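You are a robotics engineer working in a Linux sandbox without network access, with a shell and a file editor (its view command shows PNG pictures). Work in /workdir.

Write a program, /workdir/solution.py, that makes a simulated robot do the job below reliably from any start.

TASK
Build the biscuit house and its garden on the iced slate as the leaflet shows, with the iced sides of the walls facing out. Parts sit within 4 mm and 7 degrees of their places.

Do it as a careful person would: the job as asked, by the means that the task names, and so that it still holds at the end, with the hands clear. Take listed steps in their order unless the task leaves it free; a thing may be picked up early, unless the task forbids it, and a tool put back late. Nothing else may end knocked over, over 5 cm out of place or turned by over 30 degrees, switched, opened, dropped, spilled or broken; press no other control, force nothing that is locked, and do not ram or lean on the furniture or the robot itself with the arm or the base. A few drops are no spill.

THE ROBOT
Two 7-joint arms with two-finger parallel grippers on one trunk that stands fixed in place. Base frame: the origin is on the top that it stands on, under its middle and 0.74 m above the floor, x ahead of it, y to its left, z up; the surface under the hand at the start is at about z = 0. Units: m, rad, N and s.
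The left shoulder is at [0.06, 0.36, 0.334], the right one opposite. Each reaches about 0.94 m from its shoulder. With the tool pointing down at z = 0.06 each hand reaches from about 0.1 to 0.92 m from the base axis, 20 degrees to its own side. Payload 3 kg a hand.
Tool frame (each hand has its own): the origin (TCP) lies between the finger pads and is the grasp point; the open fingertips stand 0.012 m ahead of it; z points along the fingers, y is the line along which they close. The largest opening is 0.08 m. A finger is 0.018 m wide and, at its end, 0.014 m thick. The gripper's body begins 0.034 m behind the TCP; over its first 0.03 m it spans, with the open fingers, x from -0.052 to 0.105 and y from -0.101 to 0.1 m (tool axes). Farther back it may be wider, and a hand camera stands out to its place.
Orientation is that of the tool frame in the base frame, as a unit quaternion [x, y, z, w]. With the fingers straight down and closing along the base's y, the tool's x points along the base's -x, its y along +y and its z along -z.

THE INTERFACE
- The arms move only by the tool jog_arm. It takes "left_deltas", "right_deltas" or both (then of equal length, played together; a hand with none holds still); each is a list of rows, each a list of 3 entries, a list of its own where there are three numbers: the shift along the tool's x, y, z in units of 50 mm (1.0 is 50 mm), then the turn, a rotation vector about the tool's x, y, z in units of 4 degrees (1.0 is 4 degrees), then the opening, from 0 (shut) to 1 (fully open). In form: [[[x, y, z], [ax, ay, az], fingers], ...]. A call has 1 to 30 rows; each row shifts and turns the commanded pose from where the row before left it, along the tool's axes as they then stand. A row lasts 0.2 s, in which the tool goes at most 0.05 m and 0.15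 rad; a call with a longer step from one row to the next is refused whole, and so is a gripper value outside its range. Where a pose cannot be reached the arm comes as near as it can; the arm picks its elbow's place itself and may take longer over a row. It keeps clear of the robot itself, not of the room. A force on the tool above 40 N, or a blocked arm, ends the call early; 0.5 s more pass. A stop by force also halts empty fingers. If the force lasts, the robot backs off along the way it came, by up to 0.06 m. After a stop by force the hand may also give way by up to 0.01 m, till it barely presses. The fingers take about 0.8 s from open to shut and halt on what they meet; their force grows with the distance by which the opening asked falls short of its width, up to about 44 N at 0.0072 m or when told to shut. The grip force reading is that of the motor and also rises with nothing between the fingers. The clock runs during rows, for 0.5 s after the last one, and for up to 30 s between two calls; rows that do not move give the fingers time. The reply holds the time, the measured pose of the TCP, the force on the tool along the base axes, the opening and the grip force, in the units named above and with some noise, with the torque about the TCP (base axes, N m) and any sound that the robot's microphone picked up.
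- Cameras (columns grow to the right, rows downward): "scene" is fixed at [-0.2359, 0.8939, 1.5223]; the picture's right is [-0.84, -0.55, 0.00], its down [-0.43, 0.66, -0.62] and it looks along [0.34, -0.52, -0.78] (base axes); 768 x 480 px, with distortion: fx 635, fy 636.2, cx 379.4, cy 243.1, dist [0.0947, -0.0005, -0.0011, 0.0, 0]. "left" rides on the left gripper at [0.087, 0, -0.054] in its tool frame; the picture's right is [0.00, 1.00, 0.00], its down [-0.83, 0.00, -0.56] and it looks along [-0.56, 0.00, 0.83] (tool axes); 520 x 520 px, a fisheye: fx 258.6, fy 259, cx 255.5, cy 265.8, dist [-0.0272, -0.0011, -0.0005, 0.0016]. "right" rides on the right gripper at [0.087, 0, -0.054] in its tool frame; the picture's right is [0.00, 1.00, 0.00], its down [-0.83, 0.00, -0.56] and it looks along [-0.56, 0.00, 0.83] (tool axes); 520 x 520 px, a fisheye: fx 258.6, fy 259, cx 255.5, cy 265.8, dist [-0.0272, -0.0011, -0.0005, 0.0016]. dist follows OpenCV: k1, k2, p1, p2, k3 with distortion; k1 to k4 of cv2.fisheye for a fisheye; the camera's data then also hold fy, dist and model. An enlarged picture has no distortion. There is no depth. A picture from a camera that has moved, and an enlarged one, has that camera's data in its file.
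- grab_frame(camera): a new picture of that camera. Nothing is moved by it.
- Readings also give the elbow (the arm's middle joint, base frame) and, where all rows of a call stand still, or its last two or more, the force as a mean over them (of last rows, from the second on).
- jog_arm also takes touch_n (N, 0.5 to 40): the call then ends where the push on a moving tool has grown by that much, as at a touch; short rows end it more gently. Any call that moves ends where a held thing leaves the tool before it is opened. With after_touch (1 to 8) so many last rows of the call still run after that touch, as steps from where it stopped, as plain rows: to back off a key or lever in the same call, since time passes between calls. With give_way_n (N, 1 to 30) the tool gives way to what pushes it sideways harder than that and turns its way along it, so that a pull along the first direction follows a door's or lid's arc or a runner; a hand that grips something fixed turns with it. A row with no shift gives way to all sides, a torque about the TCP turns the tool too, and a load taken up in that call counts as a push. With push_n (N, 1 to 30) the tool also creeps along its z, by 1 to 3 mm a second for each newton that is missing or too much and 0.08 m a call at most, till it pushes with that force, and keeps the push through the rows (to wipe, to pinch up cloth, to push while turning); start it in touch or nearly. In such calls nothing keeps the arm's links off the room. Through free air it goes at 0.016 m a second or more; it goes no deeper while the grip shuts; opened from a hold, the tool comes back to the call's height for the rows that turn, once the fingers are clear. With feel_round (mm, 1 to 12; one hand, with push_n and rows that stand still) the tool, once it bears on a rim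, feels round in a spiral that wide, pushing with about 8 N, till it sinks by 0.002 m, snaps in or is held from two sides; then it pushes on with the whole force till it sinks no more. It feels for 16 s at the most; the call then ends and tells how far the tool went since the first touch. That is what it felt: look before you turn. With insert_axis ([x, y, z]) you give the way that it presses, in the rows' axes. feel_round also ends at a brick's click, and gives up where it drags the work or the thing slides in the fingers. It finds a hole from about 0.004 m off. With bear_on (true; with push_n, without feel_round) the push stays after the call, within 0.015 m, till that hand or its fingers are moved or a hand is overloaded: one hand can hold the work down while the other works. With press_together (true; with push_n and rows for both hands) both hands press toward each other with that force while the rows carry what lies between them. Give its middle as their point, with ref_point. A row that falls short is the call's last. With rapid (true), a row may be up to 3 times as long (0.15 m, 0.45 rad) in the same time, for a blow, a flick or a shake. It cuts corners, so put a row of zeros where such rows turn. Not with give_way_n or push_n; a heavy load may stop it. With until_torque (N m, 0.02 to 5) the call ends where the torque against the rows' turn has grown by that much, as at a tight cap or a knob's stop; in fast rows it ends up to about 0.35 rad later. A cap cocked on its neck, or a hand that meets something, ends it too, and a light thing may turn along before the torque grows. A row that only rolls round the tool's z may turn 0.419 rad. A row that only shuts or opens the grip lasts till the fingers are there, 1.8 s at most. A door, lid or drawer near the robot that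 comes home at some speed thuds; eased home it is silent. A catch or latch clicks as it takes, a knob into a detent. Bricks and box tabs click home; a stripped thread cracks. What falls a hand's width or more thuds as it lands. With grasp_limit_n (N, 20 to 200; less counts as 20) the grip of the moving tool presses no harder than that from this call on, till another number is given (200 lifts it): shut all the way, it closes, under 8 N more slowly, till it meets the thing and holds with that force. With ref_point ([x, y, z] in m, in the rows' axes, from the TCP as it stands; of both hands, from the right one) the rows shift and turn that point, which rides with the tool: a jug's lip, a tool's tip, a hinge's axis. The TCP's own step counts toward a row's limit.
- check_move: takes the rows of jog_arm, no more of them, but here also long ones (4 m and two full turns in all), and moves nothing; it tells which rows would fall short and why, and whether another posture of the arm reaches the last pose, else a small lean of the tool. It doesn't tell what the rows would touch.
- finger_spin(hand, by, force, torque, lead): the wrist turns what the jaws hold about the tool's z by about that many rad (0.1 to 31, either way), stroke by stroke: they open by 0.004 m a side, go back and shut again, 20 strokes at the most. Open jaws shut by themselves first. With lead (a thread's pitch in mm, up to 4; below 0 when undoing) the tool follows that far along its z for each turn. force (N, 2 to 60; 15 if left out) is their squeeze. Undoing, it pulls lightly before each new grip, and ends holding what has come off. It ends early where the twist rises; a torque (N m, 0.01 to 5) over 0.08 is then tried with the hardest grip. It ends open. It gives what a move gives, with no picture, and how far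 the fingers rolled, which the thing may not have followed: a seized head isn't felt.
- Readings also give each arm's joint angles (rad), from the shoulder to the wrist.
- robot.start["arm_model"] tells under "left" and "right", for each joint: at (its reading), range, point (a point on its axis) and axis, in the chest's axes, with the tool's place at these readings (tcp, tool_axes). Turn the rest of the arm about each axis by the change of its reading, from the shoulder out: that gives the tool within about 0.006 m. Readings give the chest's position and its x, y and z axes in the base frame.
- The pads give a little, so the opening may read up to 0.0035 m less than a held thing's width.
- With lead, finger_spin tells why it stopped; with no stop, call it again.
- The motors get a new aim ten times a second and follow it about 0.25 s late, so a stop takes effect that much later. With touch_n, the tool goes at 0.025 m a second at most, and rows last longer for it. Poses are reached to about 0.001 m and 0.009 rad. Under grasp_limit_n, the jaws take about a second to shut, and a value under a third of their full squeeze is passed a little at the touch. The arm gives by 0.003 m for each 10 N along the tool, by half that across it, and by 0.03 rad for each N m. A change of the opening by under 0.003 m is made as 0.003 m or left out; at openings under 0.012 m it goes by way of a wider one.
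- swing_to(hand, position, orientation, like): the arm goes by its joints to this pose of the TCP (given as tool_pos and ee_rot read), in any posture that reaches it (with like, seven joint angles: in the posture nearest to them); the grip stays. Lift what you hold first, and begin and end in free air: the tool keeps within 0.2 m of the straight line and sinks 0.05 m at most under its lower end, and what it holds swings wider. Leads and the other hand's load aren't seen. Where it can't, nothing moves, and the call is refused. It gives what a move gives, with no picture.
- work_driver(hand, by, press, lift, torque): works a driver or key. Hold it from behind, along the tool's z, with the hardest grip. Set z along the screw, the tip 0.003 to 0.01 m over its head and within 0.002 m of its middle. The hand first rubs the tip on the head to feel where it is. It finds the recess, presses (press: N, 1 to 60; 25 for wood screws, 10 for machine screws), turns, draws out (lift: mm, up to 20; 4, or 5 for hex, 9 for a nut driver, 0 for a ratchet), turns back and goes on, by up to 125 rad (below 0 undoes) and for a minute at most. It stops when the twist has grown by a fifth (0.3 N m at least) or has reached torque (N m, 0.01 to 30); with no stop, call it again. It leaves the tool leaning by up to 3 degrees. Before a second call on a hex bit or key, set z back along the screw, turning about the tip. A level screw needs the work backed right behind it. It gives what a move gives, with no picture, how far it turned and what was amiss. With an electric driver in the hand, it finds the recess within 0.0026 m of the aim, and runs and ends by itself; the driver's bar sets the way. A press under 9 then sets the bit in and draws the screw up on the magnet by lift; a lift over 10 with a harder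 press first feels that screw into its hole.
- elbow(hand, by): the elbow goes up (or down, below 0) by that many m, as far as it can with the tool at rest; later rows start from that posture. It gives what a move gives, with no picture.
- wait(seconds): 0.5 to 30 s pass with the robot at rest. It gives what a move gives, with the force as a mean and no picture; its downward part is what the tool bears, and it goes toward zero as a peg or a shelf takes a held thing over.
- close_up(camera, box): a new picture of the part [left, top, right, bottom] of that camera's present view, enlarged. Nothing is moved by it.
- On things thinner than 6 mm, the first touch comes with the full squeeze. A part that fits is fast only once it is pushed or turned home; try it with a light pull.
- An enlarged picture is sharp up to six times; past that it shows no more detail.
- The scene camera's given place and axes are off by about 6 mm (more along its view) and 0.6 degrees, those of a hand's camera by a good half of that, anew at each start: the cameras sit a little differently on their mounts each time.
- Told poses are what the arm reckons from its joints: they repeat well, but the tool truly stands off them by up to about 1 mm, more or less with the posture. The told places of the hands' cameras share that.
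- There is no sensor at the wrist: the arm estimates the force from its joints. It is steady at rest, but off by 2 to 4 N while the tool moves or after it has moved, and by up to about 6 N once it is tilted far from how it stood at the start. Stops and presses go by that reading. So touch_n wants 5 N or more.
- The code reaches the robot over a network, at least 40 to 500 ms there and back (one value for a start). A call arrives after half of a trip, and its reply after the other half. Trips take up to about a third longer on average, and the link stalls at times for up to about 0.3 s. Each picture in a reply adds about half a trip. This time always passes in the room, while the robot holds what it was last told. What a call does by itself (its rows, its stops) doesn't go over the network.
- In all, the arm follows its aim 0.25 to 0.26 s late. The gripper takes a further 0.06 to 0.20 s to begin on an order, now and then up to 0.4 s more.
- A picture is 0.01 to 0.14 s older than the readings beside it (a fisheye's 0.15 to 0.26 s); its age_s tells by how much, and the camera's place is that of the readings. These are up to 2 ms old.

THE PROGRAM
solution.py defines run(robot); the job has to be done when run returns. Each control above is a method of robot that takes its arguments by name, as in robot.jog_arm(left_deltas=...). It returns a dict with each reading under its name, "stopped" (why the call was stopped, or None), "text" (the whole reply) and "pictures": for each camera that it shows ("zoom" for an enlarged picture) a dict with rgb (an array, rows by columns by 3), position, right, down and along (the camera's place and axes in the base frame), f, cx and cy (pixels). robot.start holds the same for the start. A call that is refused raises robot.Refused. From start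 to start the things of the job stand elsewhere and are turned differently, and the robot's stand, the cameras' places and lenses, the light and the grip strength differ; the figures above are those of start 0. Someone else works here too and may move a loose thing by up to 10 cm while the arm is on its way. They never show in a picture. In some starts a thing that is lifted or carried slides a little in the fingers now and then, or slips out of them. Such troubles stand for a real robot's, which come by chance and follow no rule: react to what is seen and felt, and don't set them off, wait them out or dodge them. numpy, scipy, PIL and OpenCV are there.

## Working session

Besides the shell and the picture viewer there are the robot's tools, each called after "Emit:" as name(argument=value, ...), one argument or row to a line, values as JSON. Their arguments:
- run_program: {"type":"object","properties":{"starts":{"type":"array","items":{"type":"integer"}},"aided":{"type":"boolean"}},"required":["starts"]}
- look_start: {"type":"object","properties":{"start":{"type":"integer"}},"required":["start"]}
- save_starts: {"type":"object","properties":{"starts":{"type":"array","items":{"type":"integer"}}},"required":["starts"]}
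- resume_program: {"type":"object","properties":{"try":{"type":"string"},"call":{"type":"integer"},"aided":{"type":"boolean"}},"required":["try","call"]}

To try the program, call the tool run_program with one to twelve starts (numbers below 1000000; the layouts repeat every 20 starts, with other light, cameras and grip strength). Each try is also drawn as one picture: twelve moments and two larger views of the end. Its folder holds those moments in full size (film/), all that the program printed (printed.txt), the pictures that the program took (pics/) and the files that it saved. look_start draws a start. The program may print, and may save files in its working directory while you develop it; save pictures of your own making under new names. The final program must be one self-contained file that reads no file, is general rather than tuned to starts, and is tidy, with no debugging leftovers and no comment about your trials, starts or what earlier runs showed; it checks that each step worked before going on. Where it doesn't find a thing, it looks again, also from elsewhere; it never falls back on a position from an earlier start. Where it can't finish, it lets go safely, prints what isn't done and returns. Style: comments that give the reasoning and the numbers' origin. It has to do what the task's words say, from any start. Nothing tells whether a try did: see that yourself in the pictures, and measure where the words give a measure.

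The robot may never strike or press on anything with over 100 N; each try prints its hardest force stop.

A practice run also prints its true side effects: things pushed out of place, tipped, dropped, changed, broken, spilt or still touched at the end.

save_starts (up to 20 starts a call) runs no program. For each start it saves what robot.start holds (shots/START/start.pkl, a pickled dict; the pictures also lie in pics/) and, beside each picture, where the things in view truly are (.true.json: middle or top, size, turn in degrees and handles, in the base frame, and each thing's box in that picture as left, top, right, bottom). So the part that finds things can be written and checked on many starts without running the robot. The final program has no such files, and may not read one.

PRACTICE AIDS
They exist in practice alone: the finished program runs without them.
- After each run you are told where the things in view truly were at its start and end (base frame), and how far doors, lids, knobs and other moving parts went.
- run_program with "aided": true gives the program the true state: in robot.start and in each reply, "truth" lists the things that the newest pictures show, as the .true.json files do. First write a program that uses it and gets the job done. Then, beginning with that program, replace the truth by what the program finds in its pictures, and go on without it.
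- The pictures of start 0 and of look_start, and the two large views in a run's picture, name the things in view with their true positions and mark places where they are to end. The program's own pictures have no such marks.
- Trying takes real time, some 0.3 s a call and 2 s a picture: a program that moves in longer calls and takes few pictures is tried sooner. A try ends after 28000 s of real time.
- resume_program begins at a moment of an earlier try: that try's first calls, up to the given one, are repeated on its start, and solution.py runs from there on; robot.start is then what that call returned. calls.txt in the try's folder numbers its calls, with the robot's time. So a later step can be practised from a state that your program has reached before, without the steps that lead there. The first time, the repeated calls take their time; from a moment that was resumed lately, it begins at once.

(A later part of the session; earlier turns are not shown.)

```bash
cd /workdir && cat src/i_grasps.py
```

```text
# ---------------------------------------------------------------- choosing a grasp

APPROACH = 0.06         # the hand looks at a part from so far above its grasp
FINGER_ROOMS = (0.005, 0.0), (0.003, 1.0)   # between an open pad and the part on the way to it, and its cost
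RELEASE_ROOM = 0.004    # the same, after letting go
# A hand that takes a part from the other comes from so far away, so wide open, and no nearer to it than this.
STAND_OFF, TAKING_GAP, HAND_ROOM = 0.08, 0.03, 0.018


def backed_off(tool, distance):
    """The tool lifted as steeply as it can be without moving along the line on which it closes."""
    return shift(*distance * unit(Z - tool[2, 1] * tool[:3, 1])) @ tool


def fingertip_depth(tool):
    """How far the lowest corner of a fingertip lies under the middle of the pads."""
    return -(PAD_END - PAD_MIDDLE) * tool[2, 2] + 0.009 * abs(tool[2, 0])


def slant_cost(tool):
    return 0.75 * math.acos(np.clip(-tool[2, 2], -1, 1)) ** 2 + 0.5 * tool[2, 1] ** 2


def star_drop(kind, grasp):
    """How far a star in this grasp has to slide down by itself, since the hand must stay 3.5 mm off the
    stick. A fall may turn the star and tilt the stick; the more the hand leans, the lower it gets."""
    drops = np.arange(0.0007, 0.02, 0.001)
    tops = np.outer(STICK_TOP - SOCKET_TOP - STARS.index(kind) * STAR_THICKNESS - drops, Z)
    return drops[np.argmax(HAND_BODY.at(grasp).distance(disc(tops[:, None], 0.004)).min(1) > 0.0035)]


def grasps(part, grips):
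    """The tool's poses in the part's frame, each with the width there and a cost for its slant."""
    kind, lies = part.kind, part.pose[2, 2] < 0.7
    floor = apply(part.pose, kind.mesh.points)[:, 2].min()
    for frame, width, cost in grips:
        for lean in np.radians(np.arange(-110, 120, 10)) if lies else kind.leans:
            pads = part.pose @ frame @ tool_down(0, lean)
            if not lies:    # a slanting fingertip reaches lower by its corner, so the grasp moves up
                pads = backed_off(pads, fingertip_depth(tool_down(0, lean)) - (PAD_END - PAD_MIDDLE))
            if pads[2, 2] < -0.5 and abs(pads[2, 1]) < 0.6:
                # The fingertips stay 2 mm off the floor. Beside a step they reach only 3 mm past the grip.
                least, most = max(0, floor + 0.002 - pads[2, 3] + fingertip_depth(pads)), fingertip_depth(pads) - 0.003
                for extra, rise in enumerate([least, most] if lies and most > least else [least]):
                    grasp = inv(part.pose) @ backed_off(pads, rise) @ shift(z=-PAD_MIDDLE)
                    fall = star_drop(kind, grasp) if kind in STARS else 0
                    yield grasp, width, cost + extra + slant_cost(pads) + 100 * fall


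def face_holds(kind):
    """A biscuit is taken by its faces, 13 mm in from any long edge. Each hold is a frame at the lowest
    corner of the fingertips, with z out of the biscuit, then the tool's lean, the width and a cost."""
    corners = kind.mesh.faces[1] * [1, 0, 1]
    for a, b in zip(corners, np.roll(corners, -1, 0)):
        for share, lean in itertools.product((0.25, 0.5, 0.75) if norm(b - a) > 0.03 else (), range(-30, 45, 15)):
            edge = shift(*a + share * (b - a)) @ turn(math.atan2(b[2] - a[2], a[0] - b[0]) * Y)
            yield edge @ shift(z=-0.0135), lean, 0.006, abs(share - 0.5)


def edge_holds(kind, face):
    """A biscuit is taken from over this face, 3 to 7 mm down its edges; the tool may be tilted. A wall is
    taken by its long edges. A gable is too wide for the jaws, but for the line from its foot to a hook's tip."""
    foot, tip = (np.array([x, 0, z]) for x, z in (GABLE_OUTLINE[0], GABLE_OUTLINE[4]))
    lines = ([(x * X, x * X + 2 * WALL.middle) for x in np.linspace(-0.036, 0.036, 6)] if kind is WALL
             else [(foot * [end, 1, 1], tip * [end, 1, 1]) for end in (1, -1)])
    for (a, b), tilt, lean, depth in itertools.product(lines, np.radians([0, -7, 7, -15, 15]),
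                                                       (0, -7, 7, -15, 15, -30, 30, -45, 45), (0.007, 0.0045, 0.003)):
        middle, width = shift(*(a + b) / 2) @ turn(math.asin(unit(b - a)[0]) * Y), norm(b - a)
        if kind is WALL or abs(lean) <= 15 and depth > 0.004:
            yield (middle @ face @ turn(tilt * X) @ shift(z=0.003 - depth - width / 2 * abs(tilt)), lean, width,
                   4 * abs(tilt) + 4 * shortfall(depth, 0.007))


def rim_grasps(part):
    """The grasps for a wall or gable that has fallen."""
    face = turn(-math.copysign(pi / 2, part.pose[2, 1]) * X)
    options = [*face_holds(part.kind), *edge_holds(part.kind, face)]
    for (frame, lean, width, cost), heading in itertools.product(options, around(2)):
        slant = turn(radians(lean) * Y) @ tool_down(heading)
        grasp = frame @ raised(slant, fingertip_depth(slant)) @ shift(z=-PAD_MIDDLE)
        if (part.pose @ grasp)[2, 2] < -0.6:
            yield grasp, width, cost + slant_cost(part.pose @ grasp) + radians(abs(lean))


def any_grasps(part):
    return rim_grasps(part) if part.kind in PANELS and not part.is_upright else grasps(part, part.kind.grips)


def lying_flat(part):
    """The part's pose after its flat side, if it is a fallen panel, has been turned level."""
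    normal = part.pose[:3, 1] * np.sign(part.pose[2, 1])
    tilt = unit(np.cross(normal, Z)) * math.acos(min(1.0, normal[2])) * (part.kind in PANELS)
    return turned(part.kind, part.pose, tilt @ part.pose[:3, :3])


def crowding(tools, gap, solids, own=Solids()):
    """What it costs to have the hand at these poses among the solids; infinite if it would touch.
    `own` is the part that lies between the fingers."""
    solids, cost = solids.near(tools[-1][:3, 3], 0.22), 0.0
    for skin, things, least, wanted in ((finger_skin(round(gap, 3)), solids, 0.001, 0.005),
                                        (BODY_SKIN, solids + own, 0.003, 0.015)):
        gaps = np.inf
        for tool in tools[::-1]:
            gaps = np.minimum(gaps, things.distances(apply(tool, skin)).min(1) - least)
            if gaps.min() < 0:
                return np.inf
        cost += shortfall(gaps, wanted).sum()
    return cost


def column(scene, arm, tools, solids):
    """The cost and the postures for going down through these poses from above. It costs more where
    this arm has failed before, and on the other arm's side of the bench, since that one has to make way."""
    cost = max(0.0, -arm.side * tools[-1][1, 3] - 0.1) + sum(
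        3 for failed, end in scene.dead_ends for tool in tools
        if failed is arm and is_within(apart(tool, end), (0.015, radians(18))))
    for extra, height in enumerate((TRAVEL_HEIGHT, LOW_TRAVEL_HEIGHT)):
        top = raised(tools[0], max(0.03, height - tools[0][2, 3]))
        chain = posture_chain(arm, [top] + tools, solids, arm.other.bodies(PARKING[-1]))
        if chain:
            return cost + chain[0] + 0.5 * extra, chain[1]
    return np.inf, None


class Plan:
    """Which arm takes a part how, and its postures, from the top down, at both ends of the move."""

    def __init__(self, arm, grasp, width, opening, taking, putting=None, sequel=None):
        self.arm, self.grasp, self.width, self.opening = arm, grasp, width, opening
        self.taking, self.putting, self.cost = taking, putting, None
        self.sequel = sequel        # the other arm's plan, if the part is handed over


def cheapest(choices):
    """The best plan, or None. A choice is a cost with either a plan or further choices, whose costs
    add to it. The cheapest one is always followed up first, so most are never worked out."""
    heap, order = [(0.0, 0, choices)], itertools.count(1)
    while heap:
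        cost, _, choice = heapq.heappop(heap)
        if isinstance(choice, Plan):
            choice.cost = cost
            return choice
        for extra, further in choice:
            if np.isfinite(extra):
                heapq.heappush(heap, (cost + extra, next(order), further))
    return None


def doubt(failures, arm, grasp):
    """An arm's grasp that has failed before is chosen less readily."""
    return sum(a is arm and is_within(apart(g, grasp), (0.006, radians(15))) for a, g in failures)


def holds(options):
    """Each grasp with each opening that the fingers may have on their way to it."""
    return ((cost + extra, (grasp, width, min(width + 2 * room, MAX_GAP)))
            for grasp, width, cost in options for room, extra in FINGER_ROOMS)


def plan_move(scene, arms, part, way, failures=(), options=None, held=None):
    """The best plan to take the part and bring it along this way (in the base frame), or None.
    If it is `held` already (grasp and width), only the putting down is planned. With `options` for
    the grasp, the move doesn't turn the part."""
    strays = union(other.solids for other in scene.parts if other is not part and not other.place)
    if any(strays.distance(apply(pose, part.kind.skin)).min() < 0 for pose in way):
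        return None
    solids, fixed, known = scene.solids(without=part) + scene.columns, scene.solids() + MAST, {}

    def once(function, *arguments, key):
        """Turning a round part at its place leads to the same poses again and again."""
        key = function, key[0], (key[1].round(4) + 0).tobytes()
        if key not in known:
            known[key] = function(*arguments)
        return known[key]

    def room_to_take(grasp, width, opening):
        taking = [backed_off(part.pose @ grasp, distance) for distance in (APPROACH, 0.025, 0)]
        yield crowding(taking[1:], opening, solids, part.solids), room_to_put(grasp, width, opening, taking[::2])

    def room_to_put(grasp, width, opening=None, taking=None):
        for angle in [0.0] if options else part.kind.turns:
            putting = [pose @ turn(angle * Z) @ grasp for pose in way]
            cost = slant_cost(putting[-1]) + once(crowding, [backed_off(putting[-1], 0.025)] + putting[1:],
                                                  width + 2 * RELEASE_ROOM, solids, key=(None, putting[-1]))
            for arm in arms:
                yield (cost + doubt(failures, arm, grasp),
                       postures(arm, grasp, width, opening, taking, [putting[0], putting[-1]]))

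    def postures(arm, grasp, width, opening, taking, putting):
        cost, first = once(column, scene, arm, taking, fixed, key=(arm, taking[-1])) if taking else (0.0, None)
        if np.isfinite(cost):
            extra, second = once(column, scene, arm, putting, fixed, key=(arm, putting[-1]))
            yield cost + extra, Plan(arm, grasp, width, opening, first, second)

    return cheapest(room_to_put(*held) if held else
                    ((cost, room_to_take(*hold)) for cost, hold in holds(options or grasps(part, part.kind.grips))))


def plan_handover(scene, arms, part, way, failures):
    """For a fallen wall or gable: the plan by which one hand picks it up (unless it has done so) and
    offers it to the other, whose sequel brings it along this way. Or None."""
    kind, solids, fixed = part.kind, scene.solids(without=part) + scene.columns, scene.solids() + MAST
    sequels = [plan for grasp, width, _ in grasps(Part(kind, np.eye(4)), kind.grips) for arm in arms
               if not arm.load and (plan := plan_move(scene, [arm], part, way, held=(grasp, width)))]
    skins = np.array([apply(plan.grasp, np.r_[BODY_SKIN[::3], finger_skin(TAKING_GAP, 0.01)]) for plan in sequels])

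    def room_to_take(grasp, width, opening):
        taking = [backed_off(part.pose @ grasp, distance) for distance in (APPROACH, 0.025, 0)]
        yield crowding(taking[1:], opening, solids, part.solids), partners((grasp, width, opening), taking[::2])

    def partners(hold, taking=None):
        gaps = (HAND_BODY + fingers(hold[2])).at(hold[0]).distance(skins).min(1) - HAND_ROOM
        costs = np.where(gaps > 0, 2 * shortfall(gaps, 0.02) + [plan.cost / 2 for plan in sequels], np.inf)
        for i in np.argsort(costs)[:4]:
            yield costs[i] + doubt(failures, sequels[i].arm.other, hold[0]), postures(hold, taking, sequels[i])

    def postures(hold, taking, sequel):
        giver = sequel.arm.other
        cost, first = column(scene, giver, taking, fixed) if taking else (0.0, None)
        # The hands meet like a V, each with its wrist towards its own side.
        a, b, vee = hold[0][:3, 2], sequel.grasp[:3, 2], shift(*kind.middle)
        vee[:3, :3] = np.c_[unit(b - a), unit(np.cross(b, a)), -unit(a + b)]
        for x, y, yaw in itertools.product((0.36, 0.44), (0, -0.15, 0.15), np.radians([0, -30, 30, -60, 60])):
            pose = planar(x, y, TRAVEL_HEIGHT, giver.side * pi / 2 + yaw) @ inv(vee)
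            yield (cost + abs(y) + abs(yaw)) / 2, meeting(Plan(giver, *hold, first), sequel, pose)

    def meeting(plan, sequel, pose):
        giver, taker, away = plan.arm, sequel.arm, shift(z=-STAND_OFF)
        offering = posture_chain(giver, [pose @ plan.grasp, pose @ plan.grasp @ away], fixed, taker.bodies(PARKING[-1]))
        taking = offering and posture_chain(taker, [pose @ sequel.grasp @ away, pose @ sequel.grasp], fixed,
                                            giver.bodies(offering[1][0]).beyond((pose @ plan.grasp)[:3, 3], 0.13))
        if taking and min(clearance(giver, offering[1], fixed).min(), clearance(taker, taking[1], fixed).min()) > 0.03:
            plan.putting = offering[1]
            plan.sequel = Plan(taker, sequel.grasp, sequel.width, TAKING_GAP, taking[1], sequel.putting)
            yield (offering[0] + taking[0]) / 4, plan

    if not sequels:
        return None
    for arm in arms:
        if arm.load:
            return cheapest(partners((arm.grasp, arm.gap, arm.gap + 2 * RELEASE_ROOM)))
    # Only a hand whose palm is off the biscuit's middle leaves room for the other.
    return cheapest((cost, room_to_take(*hold)) for cost, hold in holds(rim_grasps(part))
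                    if abs(apply(hold[0], -0.06 * Z)[0]) > 0.04 or hold[0][2, 2] > 0.5)


def plan_shove(scene, arms, part):
    """For a part that lies where no hand fits round it: a plan to move it into the open with a
    fingertip, and the shift. The fingertip pushes from behind, as deep as the plan's width says, or
    (width 0) draws a flat part by its top. The hand slants so that the rest of it stays clear."""
    others, fixed, radius = scene.solids(without=part), scene.solids() + MAST, part.kind.radius
    solids, points = (others + scene.columns).near(part.middle, 0.35), apply(part.pose, part.kind.mesh.points)
    # A board on whose edge the part leans is no obstacle: it slides up there.
    low = solids.above(max(points[:, 2].min(), scene.floor(points).max()) + 0.002)
    tall = (others + MAST).above(0.06)
    normal = part.pose[:3, 2] if part.kind in STARS else part.pose[:3, 1] * (part.kind in (*PANELS, FENCE))
    flat = Part(part.kind, lying_flat(part))
    options = [(grasp, width) for grasp, width, cost in any_grasps(flat) if cost < 1.8]
    if not options:
        return None, None
    hands = np.array([apply(flat.pose @ grasp, np.r_[COARSE_BODY_SKIN, finger_skin(round(width + 0.006, 3), 0.05)])
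                      for grasp, width in options[::len(options) // 60 + 1]])
    slants = []     # each with its lowest corner at the origin; a square fingertip pushes straightest
    for heading, lean, tilt in itertools.product(around(24), (0, 15, 30, 40, 50), range(-40, 50, 10)):
        slant, gap = tool_down(heading, radians(lean)) @ turn(radians(tilt) * X), MAX_GAP * bool(tilt)
        corners = apply(slant, finger_skin(gap))
        lowest = corners[corners[:, 2].argmin()]
        slants.append((shift(*-lowest) @ slant, gap, corners - lowest, slant_cost(slant) + abs(math.sin(2 * heading)) / 3))

    def openness(step):
        """Beyond 0.2 from the arms' columns, 0.11 from other tall things and 0.03 from low ones, a hand is
        free. It counts most if some grasps would fit."""
        over = part.middle + step + 0.06 * Z
        return (min(0.2, scene.columns.distance(over)) + min(0.11, tall.distance(over))
                + min(0.03, low.distance(points + step).min())
                + 0.2 * np.sqrt(np.mean(low.distance(hands + step).min(1) > 0.003)))

    def gain(step):
        gaps = np.array([low.distances(points + share * step).min(1) for share in np.linspace(0, 1, 12)])
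        end = part.middle + step
        if (gaps < np.minimum(gaps[0], 0.002) - 0.001).any() or end[1] + 2 * radius > scene.left_edge:
            return 0.0
        return openness(step) - at_first - 0.3 * norm(step) - 0.04 * (scene.floor(end) < scene.floor(part.middle))

    def spots(step):
        forward = unit(step)
        along, aside = ((points - part.middle) @ axis for axis in (forward, np.cross(Z, forward)))
        for side in (0, 1, -1):
            # Pressed ahead of its middle, a part trails behind the fingertip instead of swerving.
            for ahead in (0.4, 0.6) if abs(normal[2]) > 0.95 else ():
                offset = apply(turn(0.8 * side * Z), ahead * min(along.max(), aside.max()) * forward)
                top = ((points - part.middle) @ normal).max() - offset @ normal / normal[2]
                yield ahead + abs(side) / 2, touches(step, part.middle + offset + top * Z, 0)
            if (strip := np.abs(aside - 0.3 * side * radius) < 0.005).any():
                rear = points[strip & (along < along[strip].min() + 0.004)]
                for depth in (0.012, 0.006, 0.004):
                    spot = np.r_[rear[:, :2].mean(0), rear[:, 2].max()] - 0.007 * forward
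                    yield 10 * norm(step) + abs(side) + shortfall(depth, 0.012), touches(step, spot, depth)

    def touches(step, spot, depth):
        frame = planar(*spot, math.atan2(step[1], step[0]))
        for slant, gap, corners, cost in slants if solids.distance(spot - depth * Z) > 0.001 else ():
            tip = corners[corners[:, 2] < depth + 0.0005]
            x, y, _ = tip[tip[:, 0] > tip[:, 0].max() - 0.001].mean(0) if depth else tip.mean(0)
            yield cost, room(frame @ shift(-x, -y, -depth) @ slant, step, depth, gap)

    def room(tool, step, depth, gap):
        tools = [raised(tool, APPROACH)] + [shift(*share * step) @ tool for share in np.linspace(0, 1, 8)]
        if solids.distance(apply(tool, COARSE_BODY_SKIN)).min() > 0.003 \
                and part.solids.distance(apply(tool, finger_skin(gap))).min() > (0.002 if depth else -0.002):
            yield crowding(tools, gap, solids), postures(tools[:2] + tools[-1:], depth, gap)

    def postures(tools, depth, gap):
        for arm in arms:
            cost, chain = column(scene, arm, tools, fixed)
            yield cost, Plan(arm, inv(part.pose) @ tools[1], depth, gap, chain)

    at_first = openness(np.zeros(3))
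    ways = [step for length in (0.03, 0.06, 0.10, 0.15)
            for step in sorted((length * level(heading) for heading in around(24)), key=gain)[-3:]]
    for step in sorted(ways, key=gain, reverse=True):
        if gain(step) > 0.005 and (plan := cheapest(spots(step))):
            return plan, step
    return None, None
```

```bash
cd /workdir && cat src/k_building.py
```

```text
# ---------------------------------------------------------------- building

TOLERANCE = 0.0032, radians(5.5)    # the task's 4 mm and 7 degrees, less what measuring may be off by
SEATED = 0.003, radians(4)          # a part is let go only this near the end of its way
MENDABLE = 0.008, radians(31)       # a part this near its place is set right without lifting it out
# After a jam the aim is varied by about half the play of a groove, along the slate's axes.
RETRIES = [(0, 0), (0, 0), (0.0007, 0.0007), (-0.0007, -0.0007)]
AWKWARD = 4.5       # the cost of a plan with several clearances near their least
SPARE_MOVES = 24    # for staging, mending and mishaps; more than a good run ever needs


class Builder:
    def __init__(self, robot):
        by_hand = {}
        for hand in HANDS:
            by_hand[hand] = Arm(hand, robot, by_hand)
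        self.arms = list(by_hand.values())
        self.scene = Scene(self.arms)
        self.pilot = Pilot(self.scene)
        self.lookout = Lookout(self.arms, self.pilot)
        self.steps = leaflet()
        self.places = [place for step in self.steps for place in step]
        self.mishaps = Trouble, robot.Refused
        self.taken_from = None      # for the part in a hand: the arm's postures, its pose and the grasp then
        self.pinched_at = []        # where the fingers have closed since they last let go of something
        self.must_review = self.must_survey = False

    def holder(self):
        return next((arm for arm in self.arms if arm.load), None)

    def prepare(self):
        views = [view for arm in self.arms for view in self.lookout.calibrate(arm)]
        self.lookout.survey(self.places, views)
        self.scene.remember(views)

    def open_places(self):
        """Those of the first step that is not yet done."""
        return next(filter(None, ([place for place in step if not place.is_done] for step in self.steps)), [])

    def build(self):
        """Fills the places in their order. What is built is measured again after a step of several
        parts, after the stars and before any mending; after a mishap the other parts are looked for anew, too."""
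        impasses = 0
        for _ in range(len(self.places) + SPARE_MOVES):
            try:
                views = self.review() if self.must_review else []
                empty = [place for place in self.places if not place.part]
                if self.must_survey and empty and not self.holder():
                    self.lookout.survey(empty, views + self.lookout.all_bench_views(-25 * impasses))
                    self.must_survey = False
                if not (places := self.open_places()):
                    return
                place = min(places, key=lambda place: place.is_deferred)
                self.fill(place)
                impasses = 0
                is_milestone = places == [place] and places not in self.steps or place.kind is STARS[-1]
                if place.part and (is_milestone or not place.is_done):
                    self.must_review = True
            except self.mishaps as mishap:
                note("TROUBLE", mishap)
                impasses += isinstance(mishap, Impasse)
                if impasses == 3:
                    raise
                print("Looking again: %s." % mishap)
                self.must_review = self.must_survey = True

    def errors(self, part, place):
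        return deviation(part.kind, part.pose, self.scene.slate @ place.pose)

    def plan(self, part, way, failures=(), options=None):
        holder = self.holder()
        return plan_move(self.scene, [holder] if holder else self.arms, part, self.scene.slate @ way, failures, options,
                         held=holder and (holder.grasp, holder.gap))

    def best_plan(self, parts, place):
        """The plan for one of these parts to reach the place, by one hand or else by two, and that part.
        Without a plan, it gives the part that has fallen, if any."""
        plans = [(plan, part) for part in parts if (plan := self.plan(part, place.way, place.failures))]
        if plans:
            return min(plans, key=lambda choice: choice[0].cost)
        part = min(parts, key=lambda part: part.pose[2, 2])
        if self.holder() or part.is_upright or part.kind not in PANELS:
            return None, part
        return plan_handover(self.scene, self.arms, part, self.scene.slate @ place.way, place.failures), part

    def fill(self, place):
        """Makes one move towards filling this place."""
        holder = self.holder()
        parts = [holder.load] if holder else [part for part in self.scene.parts if not part.place]
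        parts = [part for part in parts if part.kind is place.kind]
        if holder and (place.part or not parts or len(place.failures) % 2 == 0):
            return self.put_back()      # a second failure calls for a new grasp
        if place.part:
            return self.mend(place.part, place)
        if not parts:
            raise Impasse("no %s was found" % place.kind.name)
        for part in parts:
            if not holder and is_within(self.errors(part, place), MENDABLE):
                return self.judge(part, place)
        plan, part = self.best_plan(parts, place)
        if holder:
            return self.deliver(plan, place) if plan else self.put_back()
        if not (plan or place.is_deferred) and any(other.kind is not place.kind for other in self.open_places()):
            place.is_deferred = True        # taking the step's other parts away may make room
            return
        if (not plan or plan.cost > AWKWARD + 2 * bool(plan.sequel)) and self.ease(part, place, plan):
            return
        if not plan:
            raise Impasse("no grasp suits the %s" % place.kind.name)
        note("PLAN", part.kind.name, plan.arm.hand, round(plan.cost, 2), show(plan.grasp))
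        if self.grip(plan, part):
            self.deliver(self.hand_over(plan, place) if plan.sequel else plan, place)

    def deliver(self, plan, place):
        place.failures.append((plan.arm, plan.grasp))       # it counts as one until it has worked
        self.carry(plan)
        self.put(plan, place, place.way)
        place.failures.pop()

    def hand_over(self, offer, place):
        """Passes the fallen biscuit that one hand has just gripped to the other hand; gives that one's plan."""
        giver, taker, part = offer.arm, offer.arm.other, offer.arm.load
        note("OFFER", part.kind.name, giver.hand, round(offer.cost, 2), show(offer.grasp), show(offer.sequel.grasp))
        place.failures.append((giver, offer.grasp))
        self.carry(offer)
        if part.kind is WALL:
            self.lookout.gauge_aloft(giver)
            if part.pose[2, 1] > 0 and self.lookout.is_upside_down(giver):
                (postures, pose, grasp), flip = self.taken_from, turned(WALL, np.eye(4), pi * Y)
                giver.grasp, self.taken_from = flip @ giver.grasp, (postures, pose @ flip, flip @ grasp)
        offer = plan_handover(self.scene, self.arms, part, self.scene.slate @ place.way, ())
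        taker.set_fingers(TAKING_GAP)
        if not (offer and self.pilot.visit(giver, offer.putting) and self.pilot.go(taker, offer.sequel.taking[0])):
            raise Trouble("the hands can't meet")
        plan, away = offer.sequel, shift(z=-STAND_OFF)
        note("TAKE", round(offer.cost, 2), show(offer.grasp), show(plan.grasp))
        for distance in (0.03, 0.0):
            taker.rest()
            tool = self.lookout.offered(giver)[0] @ plan.grasp
            taker.move(tool @ shift(z=-0.025), tool @ shift(z=-distance), pace=SLOW, guard=GUARD)
        if apart(taker.pose, tool)[0] < 0.004:
            taker.pinch([0])
        note(" took", taker.gap, show(inv(tool) @ taker.pose))
        if not 0.002 < taker.gap < plan.width + 0.004:
            taker.set_fingers(TAKING_GAP)
            taker.move(taker.pose @ away, pace=SLOW)
            raise Trouble("the other hand did not get hold of the %s" % part.kind.name)
        giver.load, taker.load, taker.hold = None, part, (taker.gap, taker.squeeze)
        taker.grasp, self.taken_from = plan.grasp, (plan.putting, self.scene.slate @ place.pose, plan.grasp)
        giver.set_fingers(offer.opening)
        for arm in (giver, taker):
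            arm.move(arm.pose @ shift(z=-0.02), pace=SLOW)
            arm.move(arm.pose @ shift(z=0.02) @ away)
        place.failures.pop()
        return plan

    def mend(self, part, place):
        """Takes a part that sits a little off, lifts it by 2 mm and sets it right."""
        way = [raised(place.pose, 0.002)] * 2 + [place.pose]
        plan = self.plan(part, way)
        note("MEND", part.kind.name, np.round(self.errors(part, place), 4), plan and (plan.arm.hand, round(plan.cost, 2), show(plan.grasp)))
        if not plan and self.clear_round(part):
            return
        place.mendings += 1 if plan else 2
        if not plan:
            self.judge(part, place)
        elif self.grip(plan, part):
            self.put(plan, place, way)

    def ease(self, part, place, awkward_plan):
        """Prepares a part that no grasp brings to its place, or only an awkward one: it is set down
        elsewhere, a neighbour is taken out of the way, or it is shoved into the open. Tells whether
        one of these was tried."""
        scene, seat = self.scene, (self.scene.slate @ place.pose)[:3, 3]

        def is_easier():
            plan = self.best_plan([part], place)[0]
            return plan and (not awkward_plan or plan.cost < awkward_plan.cost - 1)

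        if part.kind is STICK and abs(part.pose[2, 2]) < 0.1:       # either end may be its top
            scene.lay(part, turned(STICK, part.pose, pi * X))
            if is_easier():
                return True
        if part.kind is ROLL and self.draw_out(part, is_easier) or not awkward_plan and self.stage(part, is_easier):
            return True
        for neighbour in self.loose_parts_round(part):
            if min(norm(neighbour.middle - spot) for spot in (part.middle, seat)) < 0.15 + part.kind.radius:
                scene.parts.remove(neighbour)
                is_in_the_way = is_easier()
                scene.parts.append(neighbour)
                if is_in_the_way and self.stage(neighbour, is_easier):
                    return True
        place.shoves += 1
        is_low = part.kind in STARS or part.pose[2, 2] < 0.9
        if is_low and place.shoves <= (3 if awkward_plan else 7) and self.shove(part):
            return True
        # It may take more than one neighbour to make room. What stands tall is shoved last, as it may topple.
        return not awkward_plan and (self.clear_round(part) or part.kind.is_loose and not is_low and self.shove(part))

    def loose_parts_round(self, part):
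        return sorted((other for other in self.scene.parts if other.kind.is_loose and not other.place and other is not part),
                      key=lambda other: norm(other.middle - part.middle))

    def clear_round(self, part):
        """Takes a loose thing out of a hand's reach of this part, or shoves it off if it lies right there.
        Tells whether there was a way to try that."""
        for other in self.loose_parts_round(part):
            distance = norm(other.middle - part.middle)
            if distance < 0.19 and self.stage(other, lambda: norm(other.middle - part.middle) > 0.2) \
                    or distance < part.kind.radius + other.kind.radius and self.shove(other):
                return True
        return False

    def stage(self, part, is_helpful):
        """Moves a part to a free spot, upright or lying, if there is one where that helps."""
        scene, kind, start, flat = self.scene, part.kind, part.pose, lying_flat(part)
        points = apply(flat, kind.mesh.points)
        lying = shift(*-points.mean(0)[:2], -points[:, 2].min()) @ flat
        stances = [np.eye(4)] * (kind.is_loose or kind in (ROOF, ROLL))
        stances += [turn(a * Z) @ lying for a in around(8) if (kind.is_round or kind in PANELS) and start[2, 2] < 0.9]
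        solids = scene.solids(without=part) + scene.columns
        options = sorted(((grasp, width, cost) for grasp, width, cost in any_grasps(part)
                          if np.isfinite(crowding([start @ grasp], width + 0.006, solids))), key=lambda option: option[2])
        for spot, stance in itertools.product(scene.free_spots(part)[:4] if options else [], stances):
            stop = shift(*spot) @ stance
            way = [inv(scene.slate) @ raised(stop, height) for height in (0.015, 0.006, 0.001)]
            plan = self.plan(part, way, options=options[:80] if kind in PANELS else None)
            scene.lay(part, stop)
            helps, part.pose = plan and plan.cost < AWKWARD + 2 * (kind in PANELS) and is_helpful(), start
            if helps:
                note("STAGE", kind.name, plan.arm.hand, round(plan.cost, 2), np.round(spot, 3), show(plan.grasp))
                if self.grip(plan, part):
                    self.lift(plan.arm)
                    self.set_down(plan.putting, plan.arm.kinematics.forward(plan.putting[-1])[0][0])
                return True
        return False

    def draw_out(self, part, is_helpful):
        """Draws the roll along its rests by an end, if that helps: a light pinch there would not carry it.
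        Once past the farther rest, it tips down to the board by about 6 degrees."""
        scene, start = self.scene, part.pose
        is_on_rests = part.is_upright and start[2, 3] - scene.floor(part.middle) > ROLL.rest / 2
        for length in (0.055, -0.055, 0.032, -0.032):
            stop = shift(*length * level(yaw_of(start))) @ start
            way = [raised(pose, 0.001) for pose in (start, blend(start, stop, 0.5), stop)]
            plan = plan_move(scene, self.arms, part, way, options=grasps(part, roll_grips(math.copysign(0.055, length))))
            tipped = turn(is_on_rests * np.sign(length * (abs(length) - ROLL_RESTS)) * radians(6) * Y)
            scene.lay(part, stop @ tipped)
            helps, part.pose = plan and is_helpful(), start
            if helps:
                note("DRAW", plan.arm.hand, round(plan.cost, 2), length, show(plan.grasp))
                if self.grip(plan, part):
                    arm = plan.arm
                    arm.move(*(pose @ inv(start) @ arm.pose for pose in way), pace=SLOW, guard=2 * GUARD)
                    scene.lay(part, raised(arm.pose @ inv(arm.grasp), -0.002) @ tipped)
                    scene.parts.append(part)
                    self.let_go(arm, plan.opening)
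                return True
        return False

    def shove(self, part):
        """Moves a part into the open with a fingertip; tells whether there was a way to try that."""
        plan, step = plan_shove(self.scene, self.arms, part)
        if not plan:
            return False
        note("SHOVE", part.kind.name, plan.arm.hand, round(plan.cost, 2), step.round(3), show(part.pose @ plan.grasp), plan.opening)
        arm, planned, middle = plan.arm, part.pose @ plan.grasp, part.middle
        is_on_top = not plan.width
        self.approach(plan, part, raised(planned, APPROACH))
        tool = shift(*part.middle - middle) @ planned
        self.descend(arm, raised(tool, 0.008 * is_on_top), part)
        if is_on_top:
            arm.move(raised(tool, -0.004), pace=CREEP, guard=GUARD)
            note(" touch", show(inv(shift(*tool[:3, 3])) @ shift(*arm.pose[:3, 3])))
            tool = raised(arm.pose, -0.0012)        # about 5 N, by the arm's give
        arm.move(tool, shift(*step) @ tool, pace=SLOW, guard=GUARD * (3 if is_on_top else 1))
        part.pose = shift(*arm.pose[:2, 3] - tool[:2, 3]) @ part.pose
        arm.move(shift(*0.01 * Z - 0.003 * unit(step)) @ arm.pose, pace=SLOW)
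        arm.move(raised(arm.pose, APPROACH))
        self.must_review = self.must_survey = True
        return True

    def approach(self, plan, part, tool, pinches=()):
        """Brings the hand to this pose over the part, and measures the part from there."""
        is_there = self.pilot.visit(plan.arm, plan.taking)
        if is_there and pinches:
            plan.arm.set_exactly(pinches[-1] + round(plan.opening - pinches[-1], 3))
        else:
            plan.arm.opening = plan.opening
        if not (is_there and (plan.arm.move(tool) or plan.arm.move(tool, pace=SLOW, guard=GUARD))):
            self.scene.dead_ends.append((plan.arm, tool))
            raise Trouble("the way to the %s is blocked" % part.kind.name)
        if not self.lookout.confirm(plan.arm, part):
            self.scene.dead_ends.append((plan.arm, tool))
            if not part.place:
                self.scene.parts.remove(part)
            raise Trouble("the %s is no longer where it was seen" % part.kind.name)

    def descend(self, arm, tool, part):
        """The last of the way to a part. The force reading may jump by itself, but not twice at one spot."""
        if not any(arm.move(tool, pace=SLOW, guard=GUARD) or apart(arm.pose, tool)[0] < 0.002 for _ in range(2)):
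            self.scene.dead_ends.append((arm, tool))
            arm.move(backed_off(arm.pose, APPROACH))
            raise Trouble("the hand met something on its way to the %s" % part.kind.name)

    def grip(self, plan, part):
        """Closes the fingers on the part. Gives False if it lies so differently that the plan is void."""
        arm, planned, name = plan.arm, part.pose, part.kind.name
        # Each pinch that has left the part lying here makes the next one deeper.
        deeper = 0.0003 * sum(norm(spot - part.middle) < 0.005 for spot in self.pinched_at)
        pinches = [plan.width - short - deeper for short in part.kind.pinches]
        self.approach(plan, part, backed_off(part.pose @ plan.grasp, APPROACH), pinches)
        tool = part.pose @ plan.grasp
        if part.kind in (STICK, SNOWMAN) and part.is_upright:       # its own turn doesn't matter
            tool = shift(*part.pose[:3, 3] - planned[:3, 3]) @ planned @ plan.grasp
        solids = self.scene.solids(without=part).grown(-0.001)      # measuring again shifts it by about that
        if not is_within(apart(tool, planned @ plan.grasp), (0.006, radians(8))) \
                or np.isinf(crowding([tool], arm.opening, solids, part.solids)):
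            return False
        arm.move(backed_off(tool, 0.025))
        arm.settle(backed_off(tool, 0.025), 0.0007)
        self.descend(arm, tool, part)
        arm.pinch(pinches or [0])
        note(" grip", round(arm.gap, 4), plan.width, show(inv(tool) @ arm.pose))
        if not 0.8 * plan.width - 0.003 < arm.gap < plan.width + 0.004:
            self.let_go(arm, plan.opening)
            raise Trouble("the fingers did not get hold of the %s" % name)
        arm.load, arm.grasp, arm.hold = part, inv(part.pose) @ arm.pose, (arm.gap, arm.squeeze)
        self.taken_from = plan.taking, part.pose, arm.grasp
        self.pinched_at.append(part.middle)
        self.scene.parts.remove(part)
        if part.place:
            part.place.part, part.place = None, None
        return True

    def lift(self, arm):
        """Draws the part slowly out of its rack, and takes it up to the top of the hand's way down."""
        top = arm.kinematics.forward(self.taken_from[0][0])[0][0]
        if arm.pose[2, 3] < top[2, 3] - 0.025:
            arm.move(raised(arm.pose, 0.02), pace=SLOW)
            arm.move(raised(arm.pose, top[2, 3] - arm.pose[2, 3]))

    def carry(self, plan):
        self.lift(plan.arm)
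        if not self.pilot.visit(plan.arm, plan.putting):
            raise Trouble("the way to the slate is blocked")

    def let_go(self, arm, opening):
        arm.load, self.pinched_at = None, []
        arm.set_fingers(max(opening, 0.016))
        arm.move(backed_off(arm.pose, 0.025), pace=SLOW)
        arm.move(backed_off(arm.pose, APPROACH - 0.025))

    def put_back(self):
        """Returns the part in the hand to where it was taken. The hand finds its old pose more exactly
        than a picture tells the grasp, so that only counts where the part has clearly slid."""
        postures, pose, grasp = self.taken_from
        if not is_within(apart(grasp, self.holder().grasp), (0.004, radians(4))):
            grasp = self.holder().grasp
        self.set_down(postures, raised(pose @ grasp, 0.001))

    def set_down(self, postures, tool):
        """Sets the part in the hand down on the bench, or into its rack, at this pose of the tool."""
        arm = self.holder()
        part = arm.load
        note("SET DOWN", part.kind.name)
        if not self.pilot.visit(arm, postures):
            raise Trouble("the way to the bench is blocked")
        arm.move(raised(tool, min(0.09, arm.pose[2, 3] - tool[2, 3])))
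        if arm.move(raised(tool, 0.025), pace=SLOW, guard=GUARD):
            arm.settle(raised(tool, 0.025))
        if not arm.move(tool, pace=CREEP, guard=GUARD) and not part.kind.is_loose and is_upright(tool @ inv(arm.grasp)):
            arm.feel_in()
        self.scene.lay(part, arm.pose @ inv(arm.grasp))
        self.scene.parts.append(part)
        self.let_go(arm, arm.gap + 2 * RELEASE_ROOM + 0.002)

    def put(self, plan, place, way):
        """Lowers the part in the hand along this way, lets it go at its end and looks at it there."""
        arm, part, scene = plan.arm, plan.arm.load, self.scene
        kind = part.kind
        planned = arm.kinematics.forward(plan.putting[-1])[0][0]

        def tool_at(pose):
            return min((scene.slate @ pose @ turn(angle * Z) @ arm.grasp for angle in kind.turns),
                       key=lambda tool: apart(tool, planned)[1])

        def is_at(pose, limits):
            return is_within(apart(arm.pose, tool_at(pose)), limits)

        def bring(*poses, pace=SLOW):
            """A part that sits far otherwise than planned would take the hand among the other things."""
            if not is_within(apart(tool_at(end), planned), (0.025, radians(20))) \
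                    or np.isinf(crowding([backed_off(tool_at(end), 0.002)], arm.gap + 0.002, scene.solids())):
                raise Trouble("the %s has shifted in the fingers" % kind.name)
            return arm.move(*map(tool_at, poses), pace=pace, guard=None if pace == FAST else GUARD)

        *upper, hover, mouth, end = way
        self.lookout.post_watcher(arm, Part(kind, scene.slate @ place.pose), np.r_[[arm.joints], plan.putting])
        self.lookout.gauge(arm, is_known=False)
        if kind in STARS and way is place.way:
            end = raised(place.pose, star_drop(kind, arm.grasp))
        if arm.pose[2, 3] > tool_at(way[0])[2, 3] + 0.02 and not bring(raised(way[0], 0.015), pace=FAST):
            raise Trouble("the way down to the slate is blocked")
        for pose in upper:
            bring(pose)
        for offset in RETRIES:
            for _ in range(3):
                bring(hover)
                views = self.lookout.gauge(arm)
                if is_at(hover, (0.002, radians(2))):
                    break
            aim = shift(*offset) @ self.stick_offset(place, views)
            bring(aim @ mouth)
            arm.settle(tool_at(aim @ mouth))
            bring(aim @ blend(mouth, end, min(1, 0.010 / apart(mouth, end)[0])), end, pace=CREEP)
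            if place.is_slot and arm.pose[2, 3] > tool_at(end)[2, 3] + 0.003:
                arm.feel_in()
            self.lookout.gauge(arm)
            note(" seated", kind.name, show(inv(tool_at(end) @ inv(arm.grasp)) @ part.pose))
            if is_within(deviation(kind, part.pose, scene.slate @ end), SEATED):
                break
            arm.move(raised(arm.pose, mouth[2, 3] - (inv(scene.slate) @ part.pose)[2, 3]), pace=SLOW)
        else:
            raise Trouble("the %s does not go into its place" % kind.name)
        if not place.is_slot and not is_at(end, (0.001, radians(1.5))):
            arm.move(tool_at(end), pace=CREEP, guard=GUARD)
        part.pose = scene.slate @ place.pose @ inv(end) @ inv(scene.slate) @ arm.pose @ inv(arm.grasp)
        scene.parts.append(part)
        self.let_go(arm, arm.gap + 2 * RELEASE_ROOM + 0.002)
        if not self.lookout.inspect(arm, part, place):
            raise Trouble("the %s did not stay in its place" % kind.name)
        self.judge(part, place)

    def stick_offset(self, place, views):
        """For a part of the tree: how far the stick's top leans off the socket, in the slate's frame."""
        if not (self.scene.trunk() and place.is_in_tree):
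            return np.eye(4)
        self.lookout.measure_trunk(views, self.holder().load.solids)
        top = apply(inv(self.scene.slate) @ self.scene.trunk().pose, (STICK_TOP - SEAT) * Z)
        return shift(*top[:2] - SOCKET)

    def judge(self, part, place):
        """Counts a place as done if its part sits well, or if it sits near and mending has been tried enough."""
        errors = self.errors(part, place)
        place.part, part.place = (part, place) if is_within(errors, MENDABLE) else (None, None)
        place.is_done = is_within(errors, MENDABLE if place.mendings > 1 else TOLERANCE)
        note(" JUDGE", part.kind.name, show(inv(self.scene.slate @ place.pose) @ part.pose), np.round(errors, 4), place.is_done)

    def review(self):
        """Measures all that is built from several sides, and opens the places again where it is amiss.
        Walls under a roof can't be seen, but they can't have been moved either; nor can a star have left
        the stick. Gives the views."""
        if self.holder():
            self.pilot.go(self.holder(), PARKING[0])
        views = self.lookout.slate_views()
        built = [place for place in self.places if place.part]
        kinds = [place.kind for place in built]
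        for place in built:
            if place.kind is WALL and ROOF in kinds:
                continue
            if place.kind is STICK and STARS[0] in kinds:
                self.lookout.measure_trunk(views, Solids())
            elif self.lookout.remeasure(place.part, place, views):
                self.judge(place.part, place)
            elif place.kind not in STARS:
                self.scene.parts.remove(place.part)
                place.part, place.is_done, self.must_survey = None, False, True
        self.must_review = False
        return views

    def finish(self):
        """Lets go of what is still held, takes the hands away and tells what is amiss."""
        try:
            if self.holder():
                self.put_back()
            for arm in self.arms:
                self.pilot.go(arm, PARKING[0])
        except self.mishaps as mishap:
            print("While clearing away: %s." % mishap)
        for place in self.places:
            if not place.part:
                print("Not done: the %s is not in its place." % place.kind.name)
            elif not is_within(errors := self.errors(place.part, place), TOLERANCE):
                print("In doubt: the %s seems %.1f mm and %.0f degrees off."
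                      % (place.kind.name, 1000 * errors[0], math.degrees(errors[1])))


def run(robot):
    builder = Builder(robot)
    try:
        builder.prepare()
        builder.build()
    except builder.mishaps as mishap:
        print("Stopped: %s." % mishap)
    builder.finish()
```

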